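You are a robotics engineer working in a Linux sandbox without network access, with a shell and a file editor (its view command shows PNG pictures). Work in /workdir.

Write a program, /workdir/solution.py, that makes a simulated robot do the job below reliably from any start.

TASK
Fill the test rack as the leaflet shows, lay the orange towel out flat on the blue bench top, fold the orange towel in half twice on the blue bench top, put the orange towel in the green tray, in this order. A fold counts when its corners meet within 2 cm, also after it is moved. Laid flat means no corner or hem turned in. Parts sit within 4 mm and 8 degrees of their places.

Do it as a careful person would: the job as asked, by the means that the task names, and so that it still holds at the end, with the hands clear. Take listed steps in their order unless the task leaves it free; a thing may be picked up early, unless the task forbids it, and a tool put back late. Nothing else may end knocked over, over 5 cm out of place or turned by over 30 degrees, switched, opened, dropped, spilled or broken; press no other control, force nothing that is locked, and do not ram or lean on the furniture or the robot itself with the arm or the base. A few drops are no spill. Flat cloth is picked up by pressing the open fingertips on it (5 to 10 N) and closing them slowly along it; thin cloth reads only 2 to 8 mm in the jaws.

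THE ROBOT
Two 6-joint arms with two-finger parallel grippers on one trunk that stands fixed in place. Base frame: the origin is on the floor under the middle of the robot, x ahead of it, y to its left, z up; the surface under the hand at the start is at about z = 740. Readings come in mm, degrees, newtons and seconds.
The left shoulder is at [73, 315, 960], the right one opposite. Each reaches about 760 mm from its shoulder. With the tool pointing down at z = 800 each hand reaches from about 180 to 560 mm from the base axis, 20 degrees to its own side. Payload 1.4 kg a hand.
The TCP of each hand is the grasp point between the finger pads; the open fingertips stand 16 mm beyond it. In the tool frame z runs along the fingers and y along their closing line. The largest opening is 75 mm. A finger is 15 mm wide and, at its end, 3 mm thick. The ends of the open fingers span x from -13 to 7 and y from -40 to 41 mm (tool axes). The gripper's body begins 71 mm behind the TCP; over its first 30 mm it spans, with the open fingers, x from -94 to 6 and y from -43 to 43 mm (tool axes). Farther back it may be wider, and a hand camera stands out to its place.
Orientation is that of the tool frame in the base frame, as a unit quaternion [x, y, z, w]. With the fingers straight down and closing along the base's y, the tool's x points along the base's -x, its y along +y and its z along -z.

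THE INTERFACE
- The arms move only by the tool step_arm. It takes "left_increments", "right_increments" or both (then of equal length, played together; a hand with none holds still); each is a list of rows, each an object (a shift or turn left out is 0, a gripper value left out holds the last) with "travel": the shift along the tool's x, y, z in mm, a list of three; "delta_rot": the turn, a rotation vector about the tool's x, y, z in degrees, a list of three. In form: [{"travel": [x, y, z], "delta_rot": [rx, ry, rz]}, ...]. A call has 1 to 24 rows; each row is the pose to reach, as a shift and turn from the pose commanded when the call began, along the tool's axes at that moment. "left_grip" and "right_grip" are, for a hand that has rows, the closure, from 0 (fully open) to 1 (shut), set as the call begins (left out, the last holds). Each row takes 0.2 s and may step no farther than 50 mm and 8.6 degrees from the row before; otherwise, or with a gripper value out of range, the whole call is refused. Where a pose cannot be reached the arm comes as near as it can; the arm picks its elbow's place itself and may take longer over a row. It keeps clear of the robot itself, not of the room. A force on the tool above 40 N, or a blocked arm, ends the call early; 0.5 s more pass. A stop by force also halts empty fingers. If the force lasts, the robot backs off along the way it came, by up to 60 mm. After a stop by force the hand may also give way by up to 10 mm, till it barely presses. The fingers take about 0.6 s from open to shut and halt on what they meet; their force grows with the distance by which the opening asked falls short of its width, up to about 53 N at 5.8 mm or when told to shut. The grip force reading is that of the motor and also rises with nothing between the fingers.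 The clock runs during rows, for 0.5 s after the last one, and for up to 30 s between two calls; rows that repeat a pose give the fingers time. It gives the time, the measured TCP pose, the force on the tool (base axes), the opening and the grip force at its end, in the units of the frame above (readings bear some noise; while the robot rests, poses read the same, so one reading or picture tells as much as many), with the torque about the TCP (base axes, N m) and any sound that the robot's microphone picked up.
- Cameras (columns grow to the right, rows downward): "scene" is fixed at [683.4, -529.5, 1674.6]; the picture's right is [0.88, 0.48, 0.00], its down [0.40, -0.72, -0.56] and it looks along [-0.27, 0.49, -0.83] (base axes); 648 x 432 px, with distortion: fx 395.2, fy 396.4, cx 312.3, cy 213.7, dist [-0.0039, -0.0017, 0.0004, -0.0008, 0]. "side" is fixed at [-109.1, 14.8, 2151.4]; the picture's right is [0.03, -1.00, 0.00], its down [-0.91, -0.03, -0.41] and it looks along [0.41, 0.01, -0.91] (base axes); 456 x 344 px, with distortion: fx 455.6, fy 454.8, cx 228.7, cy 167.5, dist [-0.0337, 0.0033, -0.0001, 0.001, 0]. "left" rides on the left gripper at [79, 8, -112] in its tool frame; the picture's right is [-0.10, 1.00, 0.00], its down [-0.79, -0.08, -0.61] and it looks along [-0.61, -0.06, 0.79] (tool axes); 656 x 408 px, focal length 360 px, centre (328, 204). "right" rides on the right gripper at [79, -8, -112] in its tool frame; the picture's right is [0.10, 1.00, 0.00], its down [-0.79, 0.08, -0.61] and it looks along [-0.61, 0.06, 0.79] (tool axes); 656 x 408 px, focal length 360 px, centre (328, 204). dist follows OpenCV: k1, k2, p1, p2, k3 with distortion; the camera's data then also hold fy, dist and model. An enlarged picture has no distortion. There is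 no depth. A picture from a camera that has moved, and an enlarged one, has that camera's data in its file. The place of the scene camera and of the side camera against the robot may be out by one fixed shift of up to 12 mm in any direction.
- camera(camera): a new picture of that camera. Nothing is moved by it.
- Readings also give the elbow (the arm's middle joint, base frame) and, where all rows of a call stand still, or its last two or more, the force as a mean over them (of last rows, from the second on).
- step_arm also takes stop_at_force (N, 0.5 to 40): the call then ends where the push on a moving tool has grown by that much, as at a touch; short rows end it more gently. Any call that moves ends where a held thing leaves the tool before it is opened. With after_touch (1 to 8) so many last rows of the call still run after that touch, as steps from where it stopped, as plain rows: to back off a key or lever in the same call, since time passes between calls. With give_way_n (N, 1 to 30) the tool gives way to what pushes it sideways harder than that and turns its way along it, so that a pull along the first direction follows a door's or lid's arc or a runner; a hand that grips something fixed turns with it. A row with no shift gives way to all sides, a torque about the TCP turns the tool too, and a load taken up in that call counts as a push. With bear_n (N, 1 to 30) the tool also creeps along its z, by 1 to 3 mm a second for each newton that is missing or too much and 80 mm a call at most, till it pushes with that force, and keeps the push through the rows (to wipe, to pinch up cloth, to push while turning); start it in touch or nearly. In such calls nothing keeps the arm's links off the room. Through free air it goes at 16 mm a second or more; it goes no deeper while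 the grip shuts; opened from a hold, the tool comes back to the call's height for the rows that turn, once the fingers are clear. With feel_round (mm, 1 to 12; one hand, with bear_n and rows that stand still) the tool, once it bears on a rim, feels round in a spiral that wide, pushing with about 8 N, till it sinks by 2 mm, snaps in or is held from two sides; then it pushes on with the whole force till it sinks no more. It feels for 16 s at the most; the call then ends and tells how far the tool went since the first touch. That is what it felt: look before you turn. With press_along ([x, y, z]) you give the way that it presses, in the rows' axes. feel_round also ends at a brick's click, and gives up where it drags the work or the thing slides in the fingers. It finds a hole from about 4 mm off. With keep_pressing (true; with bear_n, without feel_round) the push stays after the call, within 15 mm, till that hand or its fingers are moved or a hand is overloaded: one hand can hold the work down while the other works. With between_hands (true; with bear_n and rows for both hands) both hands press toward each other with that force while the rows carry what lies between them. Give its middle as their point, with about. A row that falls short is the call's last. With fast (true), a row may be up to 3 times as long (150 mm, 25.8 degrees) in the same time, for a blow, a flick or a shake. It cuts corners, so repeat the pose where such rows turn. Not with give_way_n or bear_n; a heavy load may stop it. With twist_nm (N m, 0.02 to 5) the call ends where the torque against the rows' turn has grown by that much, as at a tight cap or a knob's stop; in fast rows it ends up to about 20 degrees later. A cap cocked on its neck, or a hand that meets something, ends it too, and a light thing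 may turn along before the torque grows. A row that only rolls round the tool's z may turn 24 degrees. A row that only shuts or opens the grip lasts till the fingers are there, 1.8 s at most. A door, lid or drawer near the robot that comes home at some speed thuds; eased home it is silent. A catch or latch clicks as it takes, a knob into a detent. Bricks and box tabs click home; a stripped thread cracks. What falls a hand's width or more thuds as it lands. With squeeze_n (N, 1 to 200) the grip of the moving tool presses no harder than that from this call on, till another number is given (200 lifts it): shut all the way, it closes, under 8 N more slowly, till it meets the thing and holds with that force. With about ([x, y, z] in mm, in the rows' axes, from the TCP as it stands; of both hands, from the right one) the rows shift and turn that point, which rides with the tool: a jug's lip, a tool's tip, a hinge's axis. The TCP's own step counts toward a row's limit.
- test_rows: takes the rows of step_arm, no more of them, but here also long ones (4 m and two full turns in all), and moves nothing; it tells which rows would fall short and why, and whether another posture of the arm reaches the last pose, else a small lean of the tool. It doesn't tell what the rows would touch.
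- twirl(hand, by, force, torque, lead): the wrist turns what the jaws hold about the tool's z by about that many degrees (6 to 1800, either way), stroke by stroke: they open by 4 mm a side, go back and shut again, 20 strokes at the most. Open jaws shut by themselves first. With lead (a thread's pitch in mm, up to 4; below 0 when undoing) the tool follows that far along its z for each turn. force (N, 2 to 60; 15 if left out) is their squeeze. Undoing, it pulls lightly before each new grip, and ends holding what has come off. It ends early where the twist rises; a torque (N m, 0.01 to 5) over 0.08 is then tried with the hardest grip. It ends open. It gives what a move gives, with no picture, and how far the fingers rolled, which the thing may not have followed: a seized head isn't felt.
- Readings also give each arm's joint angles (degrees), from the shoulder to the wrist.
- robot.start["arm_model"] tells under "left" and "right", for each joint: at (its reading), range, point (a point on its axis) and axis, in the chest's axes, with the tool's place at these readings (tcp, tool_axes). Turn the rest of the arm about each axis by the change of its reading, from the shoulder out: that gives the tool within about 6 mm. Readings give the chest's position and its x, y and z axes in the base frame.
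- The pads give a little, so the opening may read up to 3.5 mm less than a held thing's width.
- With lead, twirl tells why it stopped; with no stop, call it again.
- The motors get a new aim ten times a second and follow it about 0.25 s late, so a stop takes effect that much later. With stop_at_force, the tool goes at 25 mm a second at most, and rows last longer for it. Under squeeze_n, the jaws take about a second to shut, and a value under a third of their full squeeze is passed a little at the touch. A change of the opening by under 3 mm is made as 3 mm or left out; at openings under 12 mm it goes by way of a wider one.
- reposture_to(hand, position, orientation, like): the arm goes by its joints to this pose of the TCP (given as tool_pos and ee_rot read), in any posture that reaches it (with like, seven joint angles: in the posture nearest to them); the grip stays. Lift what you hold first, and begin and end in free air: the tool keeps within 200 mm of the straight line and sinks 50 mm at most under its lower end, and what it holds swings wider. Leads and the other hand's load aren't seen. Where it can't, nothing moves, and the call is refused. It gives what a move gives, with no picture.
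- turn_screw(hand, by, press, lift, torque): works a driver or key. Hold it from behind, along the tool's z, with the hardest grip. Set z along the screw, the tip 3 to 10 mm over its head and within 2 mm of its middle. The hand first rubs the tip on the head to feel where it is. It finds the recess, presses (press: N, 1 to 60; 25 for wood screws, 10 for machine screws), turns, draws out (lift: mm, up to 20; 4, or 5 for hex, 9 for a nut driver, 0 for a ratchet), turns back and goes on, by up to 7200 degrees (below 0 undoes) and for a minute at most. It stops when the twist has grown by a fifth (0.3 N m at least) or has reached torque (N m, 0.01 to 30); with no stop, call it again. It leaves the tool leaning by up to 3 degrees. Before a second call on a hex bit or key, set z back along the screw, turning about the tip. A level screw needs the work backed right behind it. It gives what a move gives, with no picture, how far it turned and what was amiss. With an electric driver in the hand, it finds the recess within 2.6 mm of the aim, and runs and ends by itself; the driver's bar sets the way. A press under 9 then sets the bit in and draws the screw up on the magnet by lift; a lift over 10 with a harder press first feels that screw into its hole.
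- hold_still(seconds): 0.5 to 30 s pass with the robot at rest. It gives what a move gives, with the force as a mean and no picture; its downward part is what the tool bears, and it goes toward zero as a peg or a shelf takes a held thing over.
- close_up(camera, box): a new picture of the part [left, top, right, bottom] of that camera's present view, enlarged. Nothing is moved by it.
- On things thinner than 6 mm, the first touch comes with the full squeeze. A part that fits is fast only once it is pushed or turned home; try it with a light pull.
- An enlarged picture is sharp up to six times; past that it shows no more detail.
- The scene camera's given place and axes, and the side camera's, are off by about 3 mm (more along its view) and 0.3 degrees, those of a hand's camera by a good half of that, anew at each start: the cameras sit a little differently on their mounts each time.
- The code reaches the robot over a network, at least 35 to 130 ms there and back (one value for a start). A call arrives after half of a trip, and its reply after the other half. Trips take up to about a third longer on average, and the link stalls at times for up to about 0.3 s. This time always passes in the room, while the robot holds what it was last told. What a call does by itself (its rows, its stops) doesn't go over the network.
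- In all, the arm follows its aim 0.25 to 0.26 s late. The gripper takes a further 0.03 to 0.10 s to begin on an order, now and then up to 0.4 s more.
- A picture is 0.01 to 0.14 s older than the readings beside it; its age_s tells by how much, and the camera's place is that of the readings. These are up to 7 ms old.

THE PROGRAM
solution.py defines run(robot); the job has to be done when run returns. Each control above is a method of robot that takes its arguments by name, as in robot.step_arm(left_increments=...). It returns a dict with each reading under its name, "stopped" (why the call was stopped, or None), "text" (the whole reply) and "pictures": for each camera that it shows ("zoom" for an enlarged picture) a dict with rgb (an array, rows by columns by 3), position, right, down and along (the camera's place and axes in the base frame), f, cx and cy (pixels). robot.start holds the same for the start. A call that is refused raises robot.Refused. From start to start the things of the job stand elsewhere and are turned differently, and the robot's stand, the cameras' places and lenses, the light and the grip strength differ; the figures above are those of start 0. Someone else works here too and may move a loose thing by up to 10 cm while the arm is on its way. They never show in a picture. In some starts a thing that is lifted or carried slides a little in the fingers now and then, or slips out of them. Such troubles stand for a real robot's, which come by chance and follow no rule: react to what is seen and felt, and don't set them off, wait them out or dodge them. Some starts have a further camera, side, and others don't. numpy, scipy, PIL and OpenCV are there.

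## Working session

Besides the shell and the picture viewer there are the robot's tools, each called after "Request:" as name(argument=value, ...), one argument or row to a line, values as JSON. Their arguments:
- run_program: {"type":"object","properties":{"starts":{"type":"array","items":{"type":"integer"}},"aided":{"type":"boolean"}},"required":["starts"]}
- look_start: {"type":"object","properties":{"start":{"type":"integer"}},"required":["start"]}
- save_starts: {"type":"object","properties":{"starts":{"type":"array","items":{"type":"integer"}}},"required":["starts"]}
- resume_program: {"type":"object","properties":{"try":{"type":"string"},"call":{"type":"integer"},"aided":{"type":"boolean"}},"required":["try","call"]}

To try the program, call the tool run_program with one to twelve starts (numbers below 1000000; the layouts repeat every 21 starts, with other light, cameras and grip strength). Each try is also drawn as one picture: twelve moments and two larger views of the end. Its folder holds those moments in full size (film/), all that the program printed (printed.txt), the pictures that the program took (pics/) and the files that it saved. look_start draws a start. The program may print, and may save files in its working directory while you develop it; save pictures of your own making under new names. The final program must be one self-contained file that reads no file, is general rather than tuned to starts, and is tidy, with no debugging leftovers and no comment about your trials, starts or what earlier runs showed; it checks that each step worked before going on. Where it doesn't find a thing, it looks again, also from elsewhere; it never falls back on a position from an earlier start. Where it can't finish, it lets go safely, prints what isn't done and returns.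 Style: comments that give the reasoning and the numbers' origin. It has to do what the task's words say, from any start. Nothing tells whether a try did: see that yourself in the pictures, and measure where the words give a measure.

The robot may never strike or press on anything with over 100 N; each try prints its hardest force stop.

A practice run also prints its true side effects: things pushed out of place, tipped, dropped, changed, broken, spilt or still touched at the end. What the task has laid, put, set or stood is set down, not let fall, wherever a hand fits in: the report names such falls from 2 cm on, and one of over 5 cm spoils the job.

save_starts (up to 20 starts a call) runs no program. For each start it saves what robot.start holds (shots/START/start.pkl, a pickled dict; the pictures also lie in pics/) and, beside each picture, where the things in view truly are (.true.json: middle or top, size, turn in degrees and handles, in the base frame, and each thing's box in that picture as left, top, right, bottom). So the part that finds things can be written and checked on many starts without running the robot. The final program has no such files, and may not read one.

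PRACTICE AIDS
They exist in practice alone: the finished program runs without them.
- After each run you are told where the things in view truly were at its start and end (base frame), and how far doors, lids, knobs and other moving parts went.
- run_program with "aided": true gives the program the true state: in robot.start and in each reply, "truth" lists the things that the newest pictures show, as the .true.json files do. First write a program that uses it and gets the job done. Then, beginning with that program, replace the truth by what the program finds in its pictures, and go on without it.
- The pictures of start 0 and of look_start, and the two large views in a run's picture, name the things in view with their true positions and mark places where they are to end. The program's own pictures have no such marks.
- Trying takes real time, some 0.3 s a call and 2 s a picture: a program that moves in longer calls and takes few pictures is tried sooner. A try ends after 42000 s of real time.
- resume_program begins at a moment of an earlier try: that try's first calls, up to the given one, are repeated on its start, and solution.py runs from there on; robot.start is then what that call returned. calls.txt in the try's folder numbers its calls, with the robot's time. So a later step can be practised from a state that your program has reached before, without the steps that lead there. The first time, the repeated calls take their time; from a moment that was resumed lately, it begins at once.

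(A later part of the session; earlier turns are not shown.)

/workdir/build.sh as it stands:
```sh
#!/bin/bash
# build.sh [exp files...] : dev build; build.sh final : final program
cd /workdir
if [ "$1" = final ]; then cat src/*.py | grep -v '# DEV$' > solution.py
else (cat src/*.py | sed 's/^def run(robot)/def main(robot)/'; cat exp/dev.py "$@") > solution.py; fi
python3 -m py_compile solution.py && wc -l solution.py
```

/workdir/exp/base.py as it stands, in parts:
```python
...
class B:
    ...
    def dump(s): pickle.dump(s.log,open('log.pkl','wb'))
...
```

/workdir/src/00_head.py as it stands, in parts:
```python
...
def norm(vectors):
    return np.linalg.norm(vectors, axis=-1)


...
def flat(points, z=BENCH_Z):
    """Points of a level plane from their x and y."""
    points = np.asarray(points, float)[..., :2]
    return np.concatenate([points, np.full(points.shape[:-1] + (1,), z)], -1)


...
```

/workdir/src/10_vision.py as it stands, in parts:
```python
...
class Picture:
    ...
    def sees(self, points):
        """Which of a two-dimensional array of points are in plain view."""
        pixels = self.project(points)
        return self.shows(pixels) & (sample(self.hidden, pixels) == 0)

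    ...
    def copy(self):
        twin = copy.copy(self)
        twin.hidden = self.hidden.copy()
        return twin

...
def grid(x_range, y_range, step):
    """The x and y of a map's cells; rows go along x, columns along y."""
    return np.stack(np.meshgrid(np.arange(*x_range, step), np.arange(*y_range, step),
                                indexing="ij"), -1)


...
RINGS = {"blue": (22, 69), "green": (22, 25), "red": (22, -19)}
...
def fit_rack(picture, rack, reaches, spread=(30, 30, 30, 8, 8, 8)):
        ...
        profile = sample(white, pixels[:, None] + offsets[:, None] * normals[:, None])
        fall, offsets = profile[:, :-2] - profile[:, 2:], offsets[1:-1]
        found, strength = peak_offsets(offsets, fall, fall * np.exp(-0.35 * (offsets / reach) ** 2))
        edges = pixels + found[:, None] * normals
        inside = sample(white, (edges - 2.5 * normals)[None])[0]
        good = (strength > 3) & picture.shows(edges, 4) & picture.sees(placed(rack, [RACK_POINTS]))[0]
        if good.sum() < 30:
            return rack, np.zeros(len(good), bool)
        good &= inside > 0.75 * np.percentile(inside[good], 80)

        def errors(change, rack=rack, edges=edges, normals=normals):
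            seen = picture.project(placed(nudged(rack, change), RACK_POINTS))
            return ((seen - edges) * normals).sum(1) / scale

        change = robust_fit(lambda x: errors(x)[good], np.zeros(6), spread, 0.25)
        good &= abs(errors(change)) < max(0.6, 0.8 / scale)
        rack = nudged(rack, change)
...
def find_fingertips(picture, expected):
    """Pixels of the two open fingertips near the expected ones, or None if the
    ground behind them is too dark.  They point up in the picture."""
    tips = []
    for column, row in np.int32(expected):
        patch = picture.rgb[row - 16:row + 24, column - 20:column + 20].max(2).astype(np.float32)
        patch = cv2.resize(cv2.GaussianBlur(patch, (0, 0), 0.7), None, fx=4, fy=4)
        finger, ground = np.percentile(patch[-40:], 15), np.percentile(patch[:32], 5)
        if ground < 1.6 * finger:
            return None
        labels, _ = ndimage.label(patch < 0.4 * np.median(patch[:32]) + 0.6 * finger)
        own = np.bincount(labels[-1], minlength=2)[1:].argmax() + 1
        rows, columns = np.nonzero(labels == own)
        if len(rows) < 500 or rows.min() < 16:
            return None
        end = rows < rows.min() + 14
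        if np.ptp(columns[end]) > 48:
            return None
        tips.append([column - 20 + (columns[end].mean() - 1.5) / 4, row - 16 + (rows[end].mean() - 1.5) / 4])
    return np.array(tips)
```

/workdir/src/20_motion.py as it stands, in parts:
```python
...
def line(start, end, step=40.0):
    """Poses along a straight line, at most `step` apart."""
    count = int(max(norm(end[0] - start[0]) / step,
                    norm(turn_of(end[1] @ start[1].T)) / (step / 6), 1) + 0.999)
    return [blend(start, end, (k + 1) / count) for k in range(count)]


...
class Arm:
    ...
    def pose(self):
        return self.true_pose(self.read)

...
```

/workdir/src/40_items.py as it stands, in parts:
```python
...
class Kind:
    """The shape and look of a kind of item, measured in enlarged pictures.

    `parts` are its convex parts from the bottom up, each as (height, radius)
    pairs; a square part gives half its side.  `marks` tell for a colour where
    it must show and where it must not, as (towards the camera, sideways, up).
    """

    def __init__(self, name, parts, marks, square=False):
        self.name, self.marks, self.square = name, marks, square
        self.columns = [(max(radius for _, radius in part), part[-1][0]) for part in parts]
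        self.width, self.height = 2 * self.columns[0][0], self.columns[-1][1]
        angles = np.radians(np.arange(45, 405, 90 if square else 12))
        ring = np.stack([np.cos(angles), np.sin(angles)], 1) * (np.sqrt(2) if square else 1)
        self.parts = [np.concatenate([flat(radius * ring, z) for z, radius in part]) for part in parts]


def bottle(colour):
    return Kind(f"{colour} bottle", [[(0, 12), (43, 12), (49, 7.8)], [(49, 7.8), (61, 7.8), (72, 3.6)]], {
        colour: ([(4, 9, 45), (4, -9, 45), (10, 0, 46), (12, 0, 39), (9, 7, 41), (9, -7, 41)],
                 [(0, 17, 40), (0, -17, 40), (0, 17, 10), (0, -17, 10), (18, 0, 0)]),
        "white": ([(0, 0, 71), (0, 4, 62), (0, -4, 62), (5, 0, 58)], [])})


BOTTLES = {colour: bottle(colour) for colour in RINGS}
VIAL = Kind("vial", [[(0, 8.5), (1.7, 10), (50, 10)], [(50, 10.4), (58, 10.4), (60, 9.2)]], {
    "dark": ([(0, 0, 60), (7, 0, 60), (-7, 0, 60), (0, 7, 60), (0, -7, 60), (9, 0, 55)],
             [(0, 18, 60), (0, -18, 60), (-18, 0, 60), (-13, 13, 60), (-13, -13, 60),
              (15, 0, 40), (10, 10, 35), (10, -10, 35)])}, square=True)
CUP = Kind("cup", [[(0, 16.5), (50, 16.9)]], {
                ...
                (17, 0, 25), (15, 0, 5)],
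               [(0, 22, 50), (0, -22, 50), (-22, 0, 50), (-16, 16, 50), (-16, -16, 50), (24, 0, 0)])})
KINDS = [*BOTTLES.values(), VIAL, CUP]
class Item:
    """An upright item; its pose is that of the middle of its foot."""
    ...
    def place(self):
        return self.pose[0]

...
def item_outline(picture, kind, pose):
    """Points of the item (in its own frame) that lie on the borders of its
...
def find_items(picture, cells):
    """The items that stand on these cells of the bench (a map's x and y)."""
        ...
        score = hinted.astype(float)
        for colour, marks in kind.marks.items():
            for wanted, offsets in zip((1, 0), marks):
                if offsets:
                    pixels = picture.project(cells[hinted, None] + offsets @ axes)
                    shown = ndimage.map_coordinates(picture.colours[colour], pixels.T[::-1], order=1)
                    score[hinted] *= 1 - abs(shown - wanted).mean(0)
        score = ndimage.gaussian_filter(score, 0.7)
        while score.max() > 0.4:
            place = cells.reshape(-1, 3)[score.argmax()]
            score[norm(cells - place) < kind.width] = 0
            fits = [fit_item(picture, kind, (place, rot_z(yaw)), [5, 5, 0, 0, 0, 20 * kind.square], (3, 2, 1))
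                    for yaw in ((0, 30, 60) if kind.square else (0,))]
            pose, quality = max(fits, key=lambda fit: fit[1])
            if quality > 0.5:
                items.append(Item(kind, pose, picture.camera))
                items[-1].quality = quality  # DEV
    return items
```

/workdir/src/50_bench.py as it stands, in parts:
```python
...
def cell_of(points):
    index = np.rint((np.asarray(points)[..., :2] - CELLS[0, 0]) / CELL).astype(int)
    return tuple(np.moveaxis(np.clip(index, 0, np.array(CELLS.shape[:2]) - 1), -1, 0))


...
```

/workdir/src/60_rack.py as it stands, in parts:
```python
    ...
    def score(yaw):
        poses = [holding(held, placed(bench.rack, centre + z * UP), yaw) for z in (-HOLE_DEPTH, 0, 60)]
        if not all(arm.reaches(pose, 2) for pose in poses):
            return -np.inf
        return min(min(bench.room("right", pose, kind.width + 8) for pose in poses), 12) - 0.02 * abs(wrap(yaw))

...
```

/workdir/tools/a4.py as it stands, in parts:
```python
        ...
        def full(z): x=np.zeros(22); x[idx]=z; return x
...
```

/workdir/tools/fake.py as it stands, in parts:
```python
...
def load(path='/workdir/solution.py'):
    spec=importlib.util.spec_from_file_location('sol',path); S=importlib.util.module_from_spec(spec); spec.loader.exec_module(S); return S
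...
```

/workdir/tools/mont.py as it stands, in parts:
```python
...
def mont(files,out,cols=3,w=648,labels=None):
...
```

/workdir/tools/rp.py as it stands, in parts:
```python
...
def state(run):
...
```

```bash
cd /workdir && cat tools/lg.py tools/rp.py tools/lm.py tools/mont.py tools/fake.py tools/b5.py
```

```text
import sys,pickle,re,numpy as np
sys.path.insert(0,'/workdir/tools')
from fake import load
np.set_printoptions(precision=1,suppress=True,linewidth=200)
class U(pickle.Unpickler):
    def find_class(s,m,n):
        if m in('<run_path>','sol','__main__'): return getattr(U.S,n)
        return super().find_class(m,n)
def log(run,S=None):
    U.S=S; return U(open(f'/workdir/runs/{run}/log.pkl','rb')).load()
def extra(r): return [l for l in r['text'].split('\n') if not re.match(r'(time|left_|right_|chest|taken|right joints|left joints|truth)',l)]
class Done(BaseException): pass
class Replay:
    class Refused(Exception): pass
    def __init__(s,L,stop=10**9):
        s.C=[l for l in L if 'call' in l]; s.start=s.C[0]['reply']; s.k=0; s.stop=stop
    def __getattr__(s,name):
        def f(**k):
            s.k+=1
            if s.k>=len(s.C) or s.k>s.stop: raise Done('end')
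            c=s.C[s.k]
            if c['call']!=name: raise Done(f"diverged at {s.k}: {name} vs {c['call']}")
            if 'refused' in c: raise s.Refused(c['refused'])
            return c['reply']
        return f
def aims(L,S):
    "yields (entry, aim poses after call, rows)"
    from scipy.spatial.transform import Rotation as Ro
    aim={}
    for l in L:
        rows={}
        if l.get('call')=='reposture_to' and 'reply' in l: a=l['args']; aim[a['hand']]=(np.array(a['position']),Ro.from_quat(a['orientation']).as_matrix())
        if l.get('call')=='step_arm' and 'reply' in l:
            for h in ('left','right'):
                if h+'_increments' in l['args'] and h in aim:
                    rows[h]=[aim[h]]+[S.compose(aim[h],(np.array(r['travel']),S.turn(r['delta_rot']))) for r in l['args'][h+'_increments']]; aim[h]=rows[h][-1]
        yield l,dict(aim),rows
def readq(S,r,h):
    from scipy.spatial.transform import Rotation as Ro
    return S.joints_for(h,(np.array(r[h+'_tool_pos']),Ro.from_quat(r[h+'_ee_rot']).as_matrix()))
# rp.py: replay helpers. state(run) -> S, L, rig (calibrated as in the run)
import sys,time; sys.path.insert(0,'/workdir/tools')
from lm import *
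import cv2
def state(run):
    S=load(); L=log(run,S); rig=S.Rig(Replay(L))
    errs=[l for l in open(f'/workdir/runs/{run}/say.txt') if '] rack [' in l][0]
    v=[np.array(x.split(),float) for x in re.findall(r'\[([^\]]*)\]',errs)[1:]]
    for a,x in zip(rig.arms.values(),v[1:]): a.set_errors(x)
    P=pics(L); w={'left':75,'right':75}; k=0
    for l in L:
        if 'reply' in l and 'left_grip_width' in l['reply']: w={h:l['reply'][h+'_grip_width'] for h in w}; last=l['reply']
        if l.get('call') in('camera','close_up') and 'reply' in l: P[k]['w']=w; P[k]['last']=last; k+=1
    def pic(p):
        rig.take(p['last']); return rig.place_picture(S.Picture(p['cam'],p['data']))
    for p in P:
        if p['cam'] not in S.BENCH_TINTS and 'close' not in p['tag'] and p['data']['f']<600: pic(p).colours
    return S,L,rig,P,pic,v[0]
# lm.py run out cols w regex [first last]: montage of logged pictures, tagged by the note that follows
import sys,re; sys.path.insert(0,'/workdir/tools')
from lg import *
from mont import mont
def pics(L):
    n=-1; out=[]
    for i,l in enumerate(L):
        if 'reply' in l: n+=1
        if l.get('call') in('camera','close_up') and 'reply' in l:
            nx=L[i+1] if i+1<len(L) else {}
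            out.append(dict(n=n,cam=l['args']['camera'],tag=nx.get('note',''),note=nx,data=list(l['reply']['pictures'].values())[0],truth=l['reply'].get('truth')))
    return out
if __name__=='__main__':
    P=[]
    for run in sys.argv[1].split(','):
        lo,hi=(int(sys.argv[6]),int(sys.argv[7])) if len(sys.argv)>6 else (0,10**6)
        P+=[dict(p,run=run[4:]) for p in pics(log(run,load())) if re.search(sys.argv[5],p['tag']+':'+p['cam']) and lo<=p['n']<=hi]
    mont([p['data']['rgb'][:,:,::-1].copy() for p in P],sys.argv[2],int(sys.argv[3]),int(sys.argv[4]),[f"{p['run']} {p['n']} {p['tag']}:{p['cam']}" for p in P])
import sys,cv2,numpy as np
def mont(files,out,cols=3,w=648,labels=None):
    ims=[]
    for i,f in enumerate(files):
        im=cv2.imread(f) if isinstance(f,str) else f
        if im is None: im=np.zeros((100,150,3),np.uint8)
        h=int(im.shape[0]*w/im.shape[1]); im=cv2.resize(im,(w,h),interpolation=cv2.INTER_AREA if w<im.shape[1] else cv2.INTER_CUBIC)
        lab=labels[i] if labels else ('/'.join(f.split('/')[-3:]) if isinstance(f,str) else str(i))
        cv2.putText(im,lab,(4,14),0,0.45,(0,0,0),3);cv2.putText(im,lab,(4,14),0,0.45,(0,255,255),1)
        ims.append(im)
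    H=max(i.shape[0] for i in ims)
    rows=(len(ims)+cols-1)//cols
    M=np.zeros((rows*H,cols*w,3),np.uint8)
    for k,im in enumerate(ims):
        r,c=divmod(k,cols); M[r*H:r*H+im.shape[0],c*w:(c+1)*w]=im
    cv2.imwrite(out,M)
if __name__=='__main__':
    mont(sys.argv[4:],sys.argv[1],int(sys.argv[2]),int(sys.argv[3]))
# smoke test: fake.py START  (kinematic robot, stale pictures)
import sys,os,importlib.util,numpy as np
sys.path.insert(0,'/workdir/tools')
import u
from scipy.spatial.transform import Rotation as Ro
def load(path='/workdir/solution.py'):
    spec=importlib.util.spec_from_file_location('sol',path); S=importlib.util.module_from_spec(spec); spec.loader.exec_module(S); return S
class Fake:
    class Refused(Exception): pass
    def __init__(s,i,S):
        s.S=S; s.start=u.start(i); s.start['truth']=u.truth(i); s.t=0; s.n=0
        s.p={h:(np.array(s.start[h+'_tool_pos']),Ro.from_quat(s.start[h+'_ee_rot']).as_matrix()) for h in ('left','right')}
        s.m={h:S.compose(S.inverse(s.p[h]),S.Picture(h,s.start['pictures'][h]).read_pose) for h in s.p}; s.w={h:75. for h in s.p}
    def rep(s):
        r=dict(time=s.t,stopped=None,text='',pictures={})
        for h,(p,R) in s.p.items(): r.update({h+'_tool_pos':p.tolist(),h+'_ee_rot':Ro.from_matrix(R).as_quat().tolist(),h+'_grip_width':s.w[h],h+'_ft_force':[0,0,0]})
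        return r
    def reposture_to(s,hand,position,orientation,like=None):
        s.p[hand]=(np.array(position),Ro.from_quat(orientation).as_matrix()); s.t+=1.5; return s.rep()
    def step_arm(s,**k):
        for h in s.p:
            rows=k.get(h+'_increments')
            if not rows: continue
            assert 1<=len(rows)<=24; p0,R0=s.p[h]; a,b=np.zeros(3),np.eye(3)
            for r in rows:
                t,R=np.array(r['travel']),Ro.from_rotvec(r['delta_rot'],degrees=True).as_matrix()
                assert np.linalg.norm(t-a)<=50 and np.degrees(Ro.from_matrix(R@b.T).magnitude())<=8.6; a,b=t,R
            s.p[h]=(p0+R0@a,R0@b); n=len(rows)
            if h+'_grip' in k: assert 0<=k[h+'_grip']<=1; s.w[h]=75*(1-k[h+'_grip'])
        s.t+=.2*n+.6; return s.rep()
    def pic(s,c):
        d=dict(s.start['pictures'][c])
        if c in s.p:
            p,R=s.S.compose(s.p[c],s.m[c]); d.update(position=p,right=R[:,0],down=R[:,1],along=R[:,2])
        return d
    def camera(s,camera): return dict(pictures={camera:s.pic(camera)},text='')
    def close_up(s,camera,box): return dict(pictures={'zoom':s.pic(camera)},text='')
    def hold_still(s,seconds): s.t+=seconds; return s.rep()
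if __name__=='__main__':
    S=load(); os.makedirs('/tmp/fake',exist_ok=True); os.chdir('/tmp/fake')
    if os.path.exists('say.txt'): os.remove('say.txt')
    f=Fake(int(sys.argv[1]),S); S.run(f); print('time',f.t,'calls',S.ncalls())
from rp import *
ims=[];lab=[]
for s in (4,5,6,9,10,13,3,8):
    S,L,rig,P,pic,r=state(f'009_start{s}')
    n=int(re.findall(r'\[(\d+) \d+s\] TROUBLE the blue bottle is no',open(f'runs/009_start{s}/say.txt').read())[0])
    p=[p for p in P if p['n']==n][0]; q=pic(p)
    t=[t for t in p['truth'] if 'acid' in t['name']][0]; c=np.array(t['centre'],float)
    u,v=q.project(c).astype(int); print(s,n,u,v,end=' ')
    k=S.BOTTLES['blue']
    best=max((S.fit_item(q,k,(S.flat(c+[dx,dy,0]),np.eye(3)),[5,5,0,0,0,0],(3,2,1)) for dx in(-4,0,4) for dy in (-4,0,4)),key=lambda f:f[1]); print(best[0][0]-c,round(best[1],2),[ (i.kind.name,round(i.quality,2)) for i in S.find_items(q,S.grid((c[0]-30,c[0]+30),(c[1]-30,c[1]+30),2.5))])
    im=q.rgb[:,:,::-1].copy(); m=im.copy(); m[q.colours['blue']>0]=(255,0,255); m[q.colours['white']>0]=(0,255,255)
    for x in (im,m):
        x=cv2.copyMakeBorder(x,80,80,80,80,0); ims.append(cv2.resize(x[v:v+160,u+20:u+140],None,fx=2,fy=2)); lab.append(str(s))
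mont(ims,'v/a.png',8,240,lab)
```

```bash
cd /workdir && python3 - <<'E'
import re
s=open('src/40_items.py').read()
s=s.replace("""            place = cells.reshape(-1, 3)[score.argmax()]
""","""            place, marked = cells.reshape(-1, 3)[score.argmax()], score.max()
""")
s=s.replace("""            if quality > 0.5:
                items.append(Item(kind, pose, picture.camera))
                items[-1].quality = quality  # DEV""","""            if quality > 0.0:
                items.append(Item(kind, pose, picture.camera))
                items[-1].quality = quality, marked  # DEV""")
open('src/40_items.py','w').write(s)
E
./build.sh; cat > tools/c1.py <<'E'
from rp import *
import pickle
out=[]
for run in sys.argv[1:]:
    S,L,rig,P,pic,r=state(run)
    for p in P:
        if p['tag'] not in ('survey','hover','review'): continue
        q=pic(p); C=S.CELLS
        near=(S.norm(S.flat(C)-q.pose[0])<2.0*(q.pose[0][2]-740))&q.sees(S.flat(C,775))
        if not near.any(): continue
        T=[t for t in p['truth'] if re.search('bottle|vial|cup|tube',t['name']) and 'rack' not in t['name']]
        for it in S.find_items(q,S.grid(*zip(C[near].min(0),C[near].max(0)+5),2.5)):
            if not near[S.cell_of(it.place)]: continue
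            d=[(np.linalg.norm(np.array(t['centre'][:2])-it.place[:2]),t['name'],t['centre'][2]) for t in T] or [(999,'',0)]
            out.append((run,p['n'],p['tag'],it.kind.name,it.place[:2].round().tolist(),round(it.quality[0],2),round(it.quality[1],2),round(min(d)[0],1),min(d)[1],round(S.norm(it.place[:2]-r[:2]))))
pickle.dump(out,open(f'/tmp/c1_{sys.argv[1]}.pkl','wb'))
E
cd tools; (time python3 c1.py 009_start{1,3,4,5,6,7}) 2>&1 | tail -5 & python3 c1.py 009_start{8,9,10,11,12,13}; wait; python3 - <<'E'
import pickle,glob,numpy as np
o=[x for f in glob.glob('/tmp/c1_*.pkl') for x in pickle.load(open(f,'rb'))]
o=[x for x in o if x[-1]>110]
print(len(o), set(x[8] for x in o))
for k in sorted(set(x[3] for x in o)):
    g=[x for x in o if x[3]==k and x[7]<12]; b=[x for x in o if x[3]==k and x[7]>=12]
    print(k,len(g),'q',np.percentile([x[5] for x in g],[0,5,20,50]).round(2),'m',np.percentile([x[6] for x in g],[0,5,20,50]).round(2))
    print('  low',sorted((x[5],x[6],x[7],x[2][0]) for x in g)[:8])
    print('  false',len(b),sorted(((x[5],x[6],x[0][9:],x[1],x[4],x[7]) for x in b),reverse=True)[:14])
E
```

```text
1515 solution.py

real	0m40.720s
user	0m40.204s
sys	0m0.427s
1616 {'nitrite test bottle', 'acidity test bottle', 'sample cup', 'ammonia test bottle', 'sample vial'}
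blue bottle 159 q [0.19 0.26 0.38 0.62] m [0.41 0.56 0.66 0.78]
  low [(np.float64(0.19), np.float64(0.56), np.float64(2.9), 'h'), (np.float64(0.21), np.float64(0.72), np.float64(3.6), 'h'), (np.float64(0.21), np.float64(0.73), np.float64(3.7), 'h'), (np.float64(0.22), np.float64(0.66), np.float64(2.9), 'h'), (np.float64(0.23), np.float64(0.7), np.float64(4.3), 's'), (np.float64(0.24), np.float64(0.7), np.float64(2.9), 'h'), (np.float64(0.25), np.float64(0.64), np.float64(3.1), 'h'), (np.float64(0.25), np.float64(0.67), np.float64(2.7), 'h')]
  false 3 [(np.float64(0.86), np.float64(0.7), '5', 38, [263.0, 212.0], np.float64(12.5)), (np.float64(0.84), np.float64(0.87), '5', 67, [353.0, 5.0], np.float64(12.2)), (np.float64(0.84), np.float64(0.84), '5', 91, [353.0, 6.0], np.float64(12.1))]
cup 133 q [0.22 0.45 0.62 0.85] m [0.41 0.51 0.59 0.74]
  low [(np.float64(0.22), np.float64(0.81), np.float64(10.2), 'h'), (np.float64(0.29), np.float64(0.51), np.float64(5.8), 'r'), (np.float64(0.31), np.float64(0.55), np.float64(6.0), 'r'), (np.float64(0.34), np.float64(0.41), np.float64(11.3), 'h'), (np.float64(0.34), np.float64(0.42), np.float64(7.4), 'h'), (np.float64(0.42), np.float64(0.78), np.float64(4.6), 'h'), (np.float64(0.43), np.float64(0.47), np.float64(5.9), 'h'), (np.float64(0.47), np.float64(0.5), np.float64(6.1), 'r')]
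  false 19 [(np.float64(0.9), np.float64(0.83), '1', 37, [539.0, 121.0], np.float64(12.0)), (np.float64(0.34), np.float64(0.44), '10', 227, [348.0, 276.0], np.float64(20.4)), (np.float64(0.33), np.float64(0.41), '1', 134, [528.0, 80.0], np.float64(38.1)), (np.float64(0.26), np.float64(0.41), '5', 40, [363.0, 150.0], np.float64(39.1)), (np.float64(0.18), np.float64(0.48), '10', 279, [330.0, 284.0], np.float64(23.9)), (np.float64(0.18), np.float64(0.41), '3', 300, [341.0, -33.0], np.float64(35.8)), (np.float64(0.15), np.float64(0.4), '8', 126, [414.0, 152.0], np.float64(36.7)), (np.float64(0.14), np.float64(0.4), '7', 75, [361.0, 336.0], np.float64(34.6)), (np.float64(0.13), np.float64(0.41), '6', 36, [450.0, 181.0], np.float64(38.1)), (np.float64(0.08), np.float64(0.47), '10', 259, [327.0, 282.0], np.float64(28.2)), (np.float64(0.08), np.float64(0.4), '7', 136, [335.0, 330.0], np.float64(45.2)), (np.float64(0.07), np.float64(0.46), '13', 32, [291.0, 414.0], np.float64(12.2)), (np.float64(0.07), np.float64(0.46), '10', 102, [324.0, 280.0], np.float64(31.1)), (np.float64(0.06), np.float64(0.45), '10', 82, [321.0, 279.0], np.float64(34.4))]
green bottle 104 q [0.51 0.62 0.66 0.72] m [0.46 0.58 0.66 0.73]
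  low [(np.float64(0.51), np.float64(0.78), np.float64(0.7), 'h'), (np.float64(0.54), np.float64(0.68), np.float64(1.7), 'h'), (np.float64(0.59), np.float64(0.78), np.float64(1.9), 'h'), (np.float64(0.61), np.float64(0.57), np.float64(2.6), 's'), (np.float64(0.61), np.float64(0.73), np.float64(2.6), 'h'), (np.float64(0.62), np.float64(0.72), np.float64(4.2), 'h'), (np.float64(0.62), np.float64(0.73), np.float64(4.8), 'h'), (np.float64(0.62), np.float64(0.9), np.float64(4.9), 's')]
  false 1 [(np.float64(0.8), np.float64(0.95), '5', 38, [382.0, 425.0], np.float64(12.0))]
red bottle 85 q [0.37 0.6  0.71 0.83] m [0.44 0.6  0.72 0.77]
  low [(np.float64(0.37), np.float64(0.46), np.float64(2.8), 'h'), (np.float64(0.46), np.float64(0.9), np.float64(1.5), 'h'), (np.float64(0.51), np.float64(0.46), np.float64(5.3), 's'), (np.float64(0.59), np.float64(0.44), np.float64(4.2), 'h'), (np.float64(0.6), np.float64(0.93), np.float64(4.2), 's'), (np.float64(0.61), np.float64(0.91), np.float64(3.8), 's'), (np.float64(0.61), np.float64(0.92), np.float64(1.2), 'h'), (np.float64(0.62), np.float64(0.77), np.float64(1.8), 'h')]
  false 14 [(np.float64(0.37), np.float64(0.41), '10', 93, [710.0, -94.0], np.float64(391.2)), (np.float64(0.37), np.float64(0.4), '10', 153, [711.0, -95.0], np.float64(391.6)), (np.float64(0.36), np.float64(0.45), '10', 73, [710.0, -94.0], np.float64(391.2)), (np.float64(0.36), np.float64(0.41), '10', 133, [711.0, -94.0], np.float64(391.2)), (np.float64(0.34), np.float64(0.43), '10', 45, [710.0, -99.0], np.float64(394.1)), (np.float64(0.34), np.float64(0.41), '10', 270, [711.0, -94.0], np.float64(391.3)), (np.float64(0.33), np.float64(0.44), '10', 53, [710.0, -94.0], np.float64(390.4)), (np.float64(0.33), np.float64(0.42), '10', 213, [711.0, -94.0], np.float64(391.4)),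 (np.float64(0.33), np.float64(0.41), '10', 250, [710.0, -94.0], np.float64(391.2)), (np.float64(0.33), np.float64(0.41), '10', 193, [711.0, -94.0], np.float64(391.5)), (np.float64(0.32), np.float64(0.42), '10', 113, [711.0, -94.0], np.float64(391.2)), (np.float64(0.32), np.float64(0.41), '10', 173, [710.0, -95.0], np.float64(391.7)), (np.float64(0.3), np.float64(0.4), '10', 227, [716.0, -50.0], np.float64(362.2)), (np.float64(0.25), np.float64(0.49), '10', 239, [710.0, -67.0], np.float64(370.6))]
vial 293 q [0.28 0.38 0.75 0.84] m [0.42 0.5  0.9  0.95]
  low [(np.float64(0.28), np.float64(0.51), np.float64(7.0), 's'), (np.float64(0.31), np.float64(0.48), np.float64(6.6), 's'), (np.float64(0.31), np.float64(0.5), np.float64(11.3), 's'), (np.float64(0.31), np.float64(0.51), np.float64(7.0), 's'), (np.float64(0.33), np.float64(0.71), np.float64(11.0), 's'), (np.float64(0.34), np.float64(0.47), np.float64(5.0), 's'), (np.float64(0.34), np.float64(0.49), np.float64(4.9), 's'), (np.float64(0.35), np.float64(0.49), np.float64(10.7), 's')]
  false 805 [(np.float64(0.87), np.float64(0.82), '13', 37, [209.0, 656.0], np.float64(12.5)), (np.float64(0.79), np.float64(0.94), '6', 34, [539.0, 451.0], np.float64(13.3)), (np.float64(0.75), np.float64(0.58), '10', 133, [652.0, -1.0], np.float64(282.9)), (np.float64(0.72), np.float64(0.58), '10', 73, [652.0, -1.0], np.float64(282.3)), (np.float64(0.72), np.float64(0.57), '10', 270, [653.0, -2.0], np.float64(283.7)), (np.float64(0.72), np.float64(0.57), '10', 193, [653.0, -2.0], np.float64(283.5)), (np.float64(0.71), np.float64(0.98), '10', 272, [450.0, 213.0], np.float64(12.7)), (np.float64(0.71), np.float64(0.57), '10', 113, [653.0, -2.0], np.float64(283.7)), (np.float64(0.71), np.float64(0.55), '10', 250, [652.0, -2.0], np.float64(283.1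)), (np.float64(0.71), np.float64(0.55), '10', 153, [652.0, -1.0], np.float64(282.9)), (np.float64(0.71), np.float64(0.55), '10', 93, [652.0, -1.0], np.float64(282.5)), (np.float64(0.67), np.float64(0.56), '10', 53, [652.0, -2.0], np.float64(283.1)), (np.float64(0.66), np.float64(0.58), '10', 45, [652.0, -6.0], np.float64(285.7)), (np.float64(0.65), np.float64(0.55), '10', 173, [652.0, -3.0], np.float64(283.8))]
```

```bash
cd /workdir && python3 - <<'E'
import pickle,glob,numpy as np
import cv2
o=[x for f in glob.glob('/tmp/c1_*.pkl') for x in pickle.load(open(f,'rb'))]
o=[x for x in o if x[-1]>110]
im=np.full((520,5*320,3),255,np.uint8)
for i,k in enumerate(sorted(set(x[3] for x in o))):
    cv2.putText(im,k,(i*320+10,15),0,.5,(0,0,0))
    for v in np.arange(0,1.01,.2): cv2.line(im,(i*320+10,int(500-480*v)),(i*320+310,int(500-480*v)),(220,220,220))
    for v in np.arange(.4,1.01,.1): cv2.line(im,(int(i*320+10+(v-.4)*500),20),(int(i*320+10+(v-.4)*500),500),(220,220,220))
    for x in o:
        if x[3]==k: cv2.circle(im,(int(i*320+10+(x[6]-.4)*500),int(500-480*x[5])),2,(0,160,0) if x[7]<14 else ((0,0,255) if x[7]<200 else (255,0,0)),-1)
cv2.imwrite('v/a.png',im)
E
```

```text
(no output)
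```

View /workdir/v/a.png

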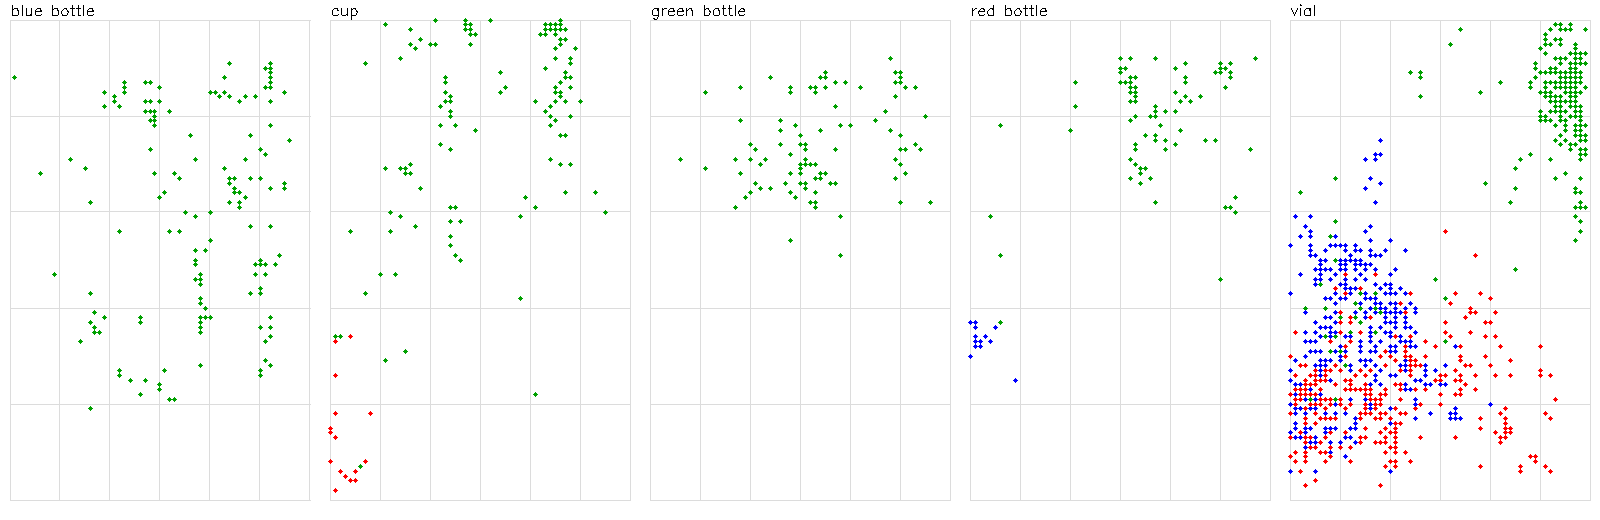

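```bash
cd /workdir && python3 - <<'E'
import pickle,glob,numpy as np
o=[x for f in glob.glob('/tmp/c1_*.pkl') for x in pickle.load(open(f,'rb'))]
o=[x for x in o if x[-1]>110]
for x in o:
    if x[3]=='cup' and x[6]>.5 and x[5]<.62: print(x[:8])
E
cat tools/b8.py tools/b9.py; grep -h "TROUBLE" runs/009*/say.txt | sed 's/\[[^]]*\]//' | sort | uniq -c
```

```text
('009_start1', 39, 'hover', 'cup', [538.0, 116.0], np.float64(0.22), np.float64(0.81), np.float64(10.2))
('009_start1', 134, 'review', 'cup', [541.0, 107.0], np.float64(0.61), np.float64(0.65), np.float64(9.3))
('009_start1', 136, 'review', 'cup', [540.0, 106.0], np.float64(0.57), np.float64(0.57), np.float64(10.6))
('009_start1', 138, 'review', 'cup', [543.0, 109.0], np.float64(0.31), np.float64(0.55), np.float64(6.0))
('009_start1', 142, 'review', 'cup', [543.0, 109.0], np.float64(0.47), np.float64(0.53), np.float64(6.5))
('009_start1', 144, 'review', 'cup', [543.0, 109.0], np.float64(0.29), np.float64(0.51), np.float64(5.8))
('009_start3', 35, 'survey', 'cup', [260.0, 544.0], np.float64(0.6), np.float64(0.52), np.float64(6.0))
('009_start3', 65, 'survey', 'cup', [263.0, 544.0], np.float64(0.56), np.float64(0.52), np.float64(3.5))
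('009_start3', 222, 'hover', 'cup', [264.0, 541.0], np.float64(0.42), np.float64(0.78), np.float64(4.6))
('009_start4', 59, 'survey', 'cup', [341.0, 365.0], np.float64(0.53), np.float64(0.64), np.float64(5.9))
('009_start4', 71, 'survey', 'cup', [341.0, 365.0], np.float64(0.53), np.float64(0.64), np.float64(5.8))
('009_start4', 83, 'survey', 'cup', [341.0, 365.0], np.float64(0.53), np.float64(0.64), np.float64(5.8))
('009_start4', 95, 'survey', 'cup', [341.0, 365.0], np.float64(0.55), np.float64(0.64), np.float64(6.0))
('009_start4', 107, 'survey', 'cup', [341.0, 365.0], np.float64(0.61), np.float64(0.64), np.float64(6.2))
('009_start4', 119, 'survey', 'cup', [341.0, 365.0], np.float64(0.5), np.float64(0.66), np.float64(6.2))
('009_start4', 131, 'survey', 'cup', [341.0, 365.0], np.float64(0.58), np.float64(0.66), np.float64(6.0))
('009_start4', 143, 'survey', 'cup', [341.0, 365.0], np.float64(0.51), np.float64(0.65), np.float64(5.9))
('009_start4', 155, 'survey', 'cup', [341.0, 365.0], np.float64(0.58), np.float64(0.64), np.float64(6.4))
('009_start5', 114, 'hover', 'cup', [393.0, 124.0], np.float64(0.6), np.float64(0.95), np.float64(2.4))
('009_start7', 75, 'hover', 'cup', [353.0, 364.0], np.float64(0.61), np.float64(0.81), np.float64(6.0))
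('009_start7', 136, 'hover', 'cup', [350.0, 366.0], np.float64(0.59), np.float64(0.78), np.float64(6.3))
('009_start10', 259, 'hover', 'cup', [353.0, 301.0], np.float64(0.59), np.float64(0.54), np.float64(5.9))
from rp import *
for s in (1,3,4,5,6,7,8,9,10,11,12,13):
    S,L,rig,P,pic,r=state(f'009_start{s}')
    for h in S.SIDE:
        out=[]
        PP=[dict(cam=h,data=L[0]['reply']['pictures'][h],last=L[0]['reply'],n=0)]+[p for p in P if p['cam']==h and p['w'][h]>74 and p['data']['f']<400][:9]
        for p in PP:
            q=pic(p); e=q.project(S.FINGERTIPS,rig.arms[h].mount); t=S.find_fingertips(q,e)
            out.append('-' if t is None else ','.join('%.0f'%v for v in (t-e).ravel()))
        print(s,h[0],' '.join(out))
from rp import *
NAME={'blue bottle':'acidity','green bottle':'ammonia','red bottle':'nitrite','vial':'vial','cup':'cup'}
ims=[];lab=[]
for s in (3,12,7,11,1):
    S,L,rig,P,pic,r=state(f'009_start{s}'); b=S.Bench(rig); S.say=lambda *a:None; res={}
    for p in P:
        if p['tag']!='over': continue
        q=pic(p); k=[k for k in S.KINDS if k.name==p['note']['kind']][0]
        tr=[t for t in p['truth'] if t['name']=='test rack']
        if not tr: continue
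        tr=tr[0]; rack=(np.array(tr['centre'])+[0,0,14.],S.rot_z(tr['yaw']+90))
        b.rack=rack; rig.arms['right'].held=S.Item(k,p['note']['after'])
        b.racked={h:S.Item(kk,(S.flat(h,-22),np.eye(3))) for kk,h in S.STEPS if any(S.norm(np.array(t['centre'][:2])-S.placed(rack,S.flat(h,0))[:2])<3 and t['centre'][2]<785 for t in p['truth'] if 'size' in t and 'centre' in t and 'rack' not in t['name'])}
        fr=S.fit_rack; got={}
        def spy(v,*a): got['v']=v; got['r']=fr(v,*a); return got['r']
        S.fit_rack=spy; b.see_rack(q); S.fit_rack=fr
        fit,good=got['r']; v=got['v']
        mid=S.placed(S.compose(S.inverse(fit),S.compose(rig.arms['right'].pose,p['note']['after'])),[0,0,k.height/2])
        t=min([t for t in p['truth'] if NAME[k.name] in t['name']],key=lambda t:S.norm(np.array(t['centre'])-rig.arms['right'].pose[0]))
        res.setdefault(k.name,[]).append(mid-S.placed(S.inverse(rack),t['centre']))
        if k.name=='cup' and len(res['cup']) in (1,6,12):
            im=q.rgb[:,:,::-1].copy(); im[v.hidden>0]=im[v.hidden>0]*0.75
            for u,g in zip(q.project(S.placed(fit,S.RACK_POINTS)),good): cv2.circle(im,(int(u[0]),int(u[1])),1,(255,0,255) if g else (0,255,255),-1)
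            ims.append(im[:280]); lab.append(f"{s} {p['n']}")
    print(s,{k:(np.mean(v,0).round(1).tolist(),len(v)) for k,v in res.items()})
mont(ims[:4],'v/a.png',2,900,lab)
     16  TROUBLE neither hand can grip the vial
      1  TROUBLE no room to grip the vial
      9  TROUBLE the blue bottle does not go into its hole
     63  TROUBLE the blue bottle is no longer where it was seen
      1  TROUBLE the cup does not go into its hole
      3  TROUBLE the rack is not where it was
      1  TROUBLE the vial does not go into its hole
```

```bash
cd /workdir && cat > tools/c2.py <<'E'
from rp import *
ims=[];lab=[]
for s,n in ((1,39),(3,222),(7,75),(10,259)):
    S,L,rig,P,pic,r=state(f'009_start{s}')
    p=[p for p in P if p['n']==n][0]; q=pic(p)
    t=[t for t in p['truth'] if 'cup' in t['name']][0]; c=np.array(t['centre'],float)
    its=S.find_items(q,S.grid((c[0]-30,c[0]+30),(c[1]-30,c[1]+30),2.5))
    im=cv2.resize(q.rgb[:,:,::-1].copy(),None,fx=2,fy=2,interpolation=cv2.INTER_CUBIC)
    for it in its:
        if it.kind is S.CUP:
            _,px,_=S.item_outline(q,it.kind,it.pose)
            for u in px: cv2.circle(im,(int(2*u[0]+.5),int(2*u[1]+.5)),1,(255,0,255),-1)
    ims.append(im[:560,300:1000]); lab.append(f'{s} {n}')
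mont(ims,'v/a.png',2,700,lab)
E
python3 tools/c2.py
```

```text
(no output)
```

View /workdir/v/a.png

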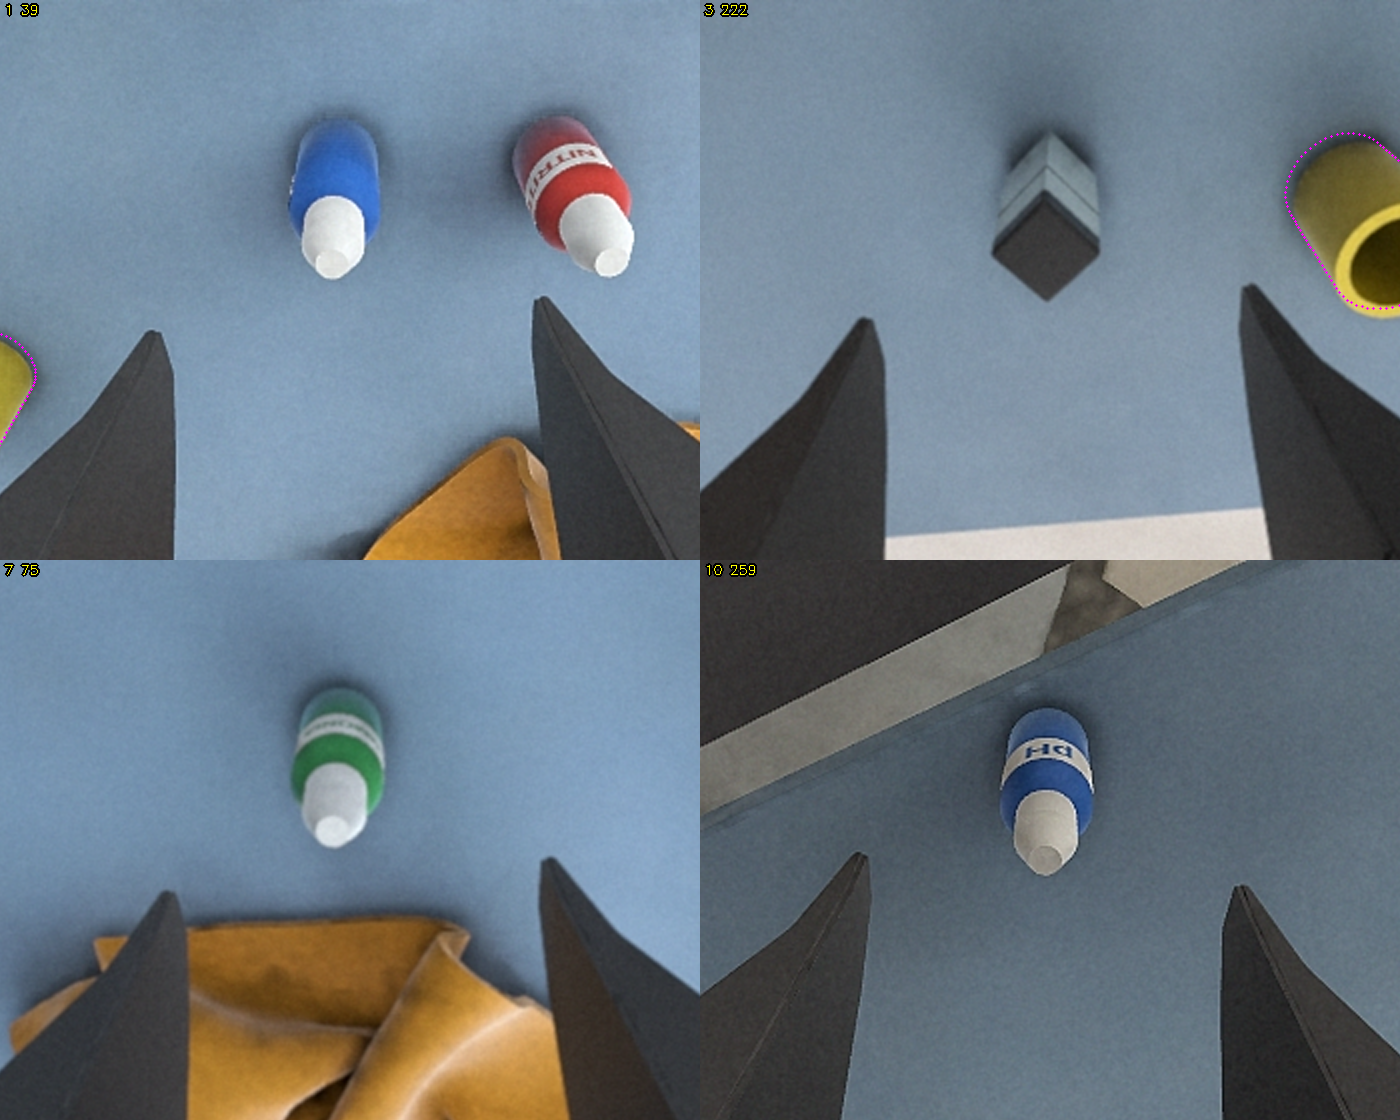

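```bash
cd /workdir && python3 - <<'E'
s=open('src/40_items.py').read()
s=s.replace('''    it must show and where it must not, as (towards the camera, sideways, up).
    """

    def __init__(self, name, parts, marks, square=False):
        self.name, self.marks, self.square = name, marks, square
''','''    it must show and where it must not, as (towards the camera, sideways, up).
    The share of the marks that are right and that of the outline which is seen
    must add up to `least`.
    """

    def __init__(self, name, parts, marks, least, square=False):
        self.name, self.marks, self.least, self.square = name, marks, least, square
''')
s=s.replace('''def bottle(colour):
    return''','''def bottle(colour):
    least = 0.7 if colour == "blue" else 0.85   # blue on blue has a faint outline
    return''')
s=s.replace("(5, 0, 58)], [])})","(5, 0, 58)], [])}, least)")
s=s.replace("BOTTLES = {colour: bottle(colour) for colour in RINGS}\n","BOTTLES = {colour: bottle(colour) for colour in RINGS}\n# Print and shadows are dark too, so a vial needs much more evidence.\n")
s=s.replace("(10, -10, 35)])}, square=True)","(10, -10, 35)])}, 1.38, square=True)")
s=s.replace("(24, 0, 0)])})","(24, 0, 0)])}, 0.85)")
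s=s.replace("while score.max() > 0.4:","while score.max() > max(0.4, kind.least - 0.8):")
s=s.replace("""            if quality > 0.0:
                items.append(Item(kind, pose, picture.camera))
                items[-1].quality = quality, marked  # DEV""","""            if marked + quality > kind.least:
                items.append(Item(kind, pose, picture.camera))""")
open('src/40_items.py','w').write(s)
s=open('src/10_vision.py').read()
s=s.replace("good &= inside > 0.75 * np.percentile(inside[good], 80)","good &= inside > 0.55 * np.percentile(inside[good], 80)     # the hand's shadow dims the white")
s=s.replace("""    return np.array(tips)
""","""    # Both lie equally far from where they are expected, unless one is something else.
    return np.array(tips) if np.all(np.ptp(tips - expected, axis=0) < [10, 3]) else None
""")
open('src/10_vision.py','w').write(s)
E
./build.sh; python3 tools/b8.py; python3 tools/b9.py
```

```text
1519 solution.py
1 l - - - - -5,2,-3,2 -5,2,-3,2 -5,2,-3,2 -5,2,-3,2 -4,2,-3,2 -5,2,-3,2
1 r -0,-5,-1,-5 - - -0,-5,-1,-5 - 0,-5,-1,-5 0,-5,-1,-5 0,-5,-1,-5 - -
3 l - - - - -0,-3,0,-3 -0,-3,0,-3 -0,-3,1,-3 -0,-3,1,-3 0,-3,0,-4 -0,-3,0,-3
3 r 3,-4,3,-3 - - - - 3,-4,3,-3 - 3,-4,3,-3 - 3,-4,3,-3
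4 l - - -1,0,-1,-1 - - -1,0,-1,-1 -1,0,-0,-1 -1,1,-0,-1 -1,0,-1,-1 -1,0,-1,-1
4 r - - - - - -2,-1,-6,-1 - -2,-1,-6,-1 - -2,-1,-6,-1
5 l - - -1,5,-1,5 - - - -1,5,-1,5 - -1,5,-1,5 -1,5,-1,5
5 r -1,2,-1,2 - - - - -0,2,-2,2 - -0,2,-1,2 - -0,2,-1,2
6 l -4,5,4,5 -5,5,3,5 -5,5,4,5 - - - - - -4,5,4,4 -
6 r -0,-1,0,-1 -0,-1,1,-0 - - - 0,-1,0,-1 - 0,-1,0,-1 - 0,-1,0,-1
7 l 1,5,-1,5 1,5,-1,5 - - - 1,5,-1,5 0,5,-1,5 - 1,5,-1,5 1,5,-1,5
7 r - - - - - -0,-3,-1,-3 0,-3,-2,-3 -0,-3,-1,-3 0,-3,-2,-3 -0,-3,-1,-3
8 l 5,-2,1,-2 - - - 5,-2,1,-2 - 5,-2,1,-2 - 5,-2,1,-2 5,-2,1,-2
8 r 0,-2,-0,-2 - - - - 0,-2,-0,-2 0,-2,-1,-2 0,-2,-0,-2 - 0,-2,-0,-2
9 l -3,-2,-3,-2 - - - - -3,-2,-3,-2 -3,-2,-3,-2 -3,-2,-3,-2 -3,-2,-3,-2 -3,-2,-3,-2
9 r -5,0,-1,1 - - - - - - - - -
10 l -6,1,-3,2 - - -6,1,-3,2 - - -6,1,-3,2 -6,1,-3,2 -6,1,-3,2 -6,2,-3,2
10 r -3,2,-6,1 - - -3,2,-6,2 - -3,1,-6,1 - -3,1,-6,2 - -3,2,-6,2
11 l 1,1,-1,1 - 1,1,-0,1 - - - - 1,1,-1,1 1,1,-1,1 1,1,-0,1
11 r -1,-1,1,-1 - - - - -0,-1,1,-1 0,-1,0,-1 0,-1,0,-1 -1,-1,1,-1 -1,-1,1,-1
12 l 2,-2,1,-2 - 2,-2,1,-2 - 2,-2,1,-2 2,-2,1,-2 2,-2,1,-2 - - 2,-2,1,-2
12 r 2,-3,0,-3 - - - - 2,-3,-0,-3 2,-3,-0,-3 2,-3,-0,-3 2,-3,-0,-3 1,-3,-0,-3
13 l 3,2,3,2 - - - - 3,2,3,2 - 3,2,3,2 3,2,3,2 3,2,4,2
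13 r 2,3,2,3 - - - - - 2,3,2,3 - - -
3 {'blue bottle': ([2.8, 0.5, -3.5], 3), 'green bottle': ([1.5, -0.3, -1.5], 3), 'red bottle': ([1.3, -0.0, -0.9], 7), 'vial': ([1.5, 0.3, -1.1], 7), 'cup': ([3.4, -0.6, -1.9], 20)}
12 {'blue bottle': ([-0.4, -0.0, 0.2], 2), 'green bottle': ([0.6, 0.9, 0.4], 4), 'red bottle': ([0.3, 1.2, 0.5], 2), 'vial': ([1.1, 0.8, 0.1], 16), 'cup': ([1.7, 0.7, -0.1], 3)}
7 {'blue bottle': ([1.1, 0.1, -1.3], 4), 'green bottle': ([0.3, 0.4, -1.4], 3), 'red bottle': ([-0.1, 0.2, -0.6], 2), 'vial': ([1.3, 0.5, -1.0], 10)}
11 {'blue bottle': ([0.9, -0.0, -1.0], 2), 'green bottle': ([0.7, -0.8, -0.1], 3), 'red bottle': ([0.9, -0.8, -0.4], 3), 'vial': ([1.9, -0.0, -1.1], 9)}
1 {'blue bottle': ([0.2, -0.1, 0.8], 2), 'green bottle': ([0.9, 0.1, 0.9], 3), 'red bottle': ([1.2, -0.1, 0.7], 5)}
```

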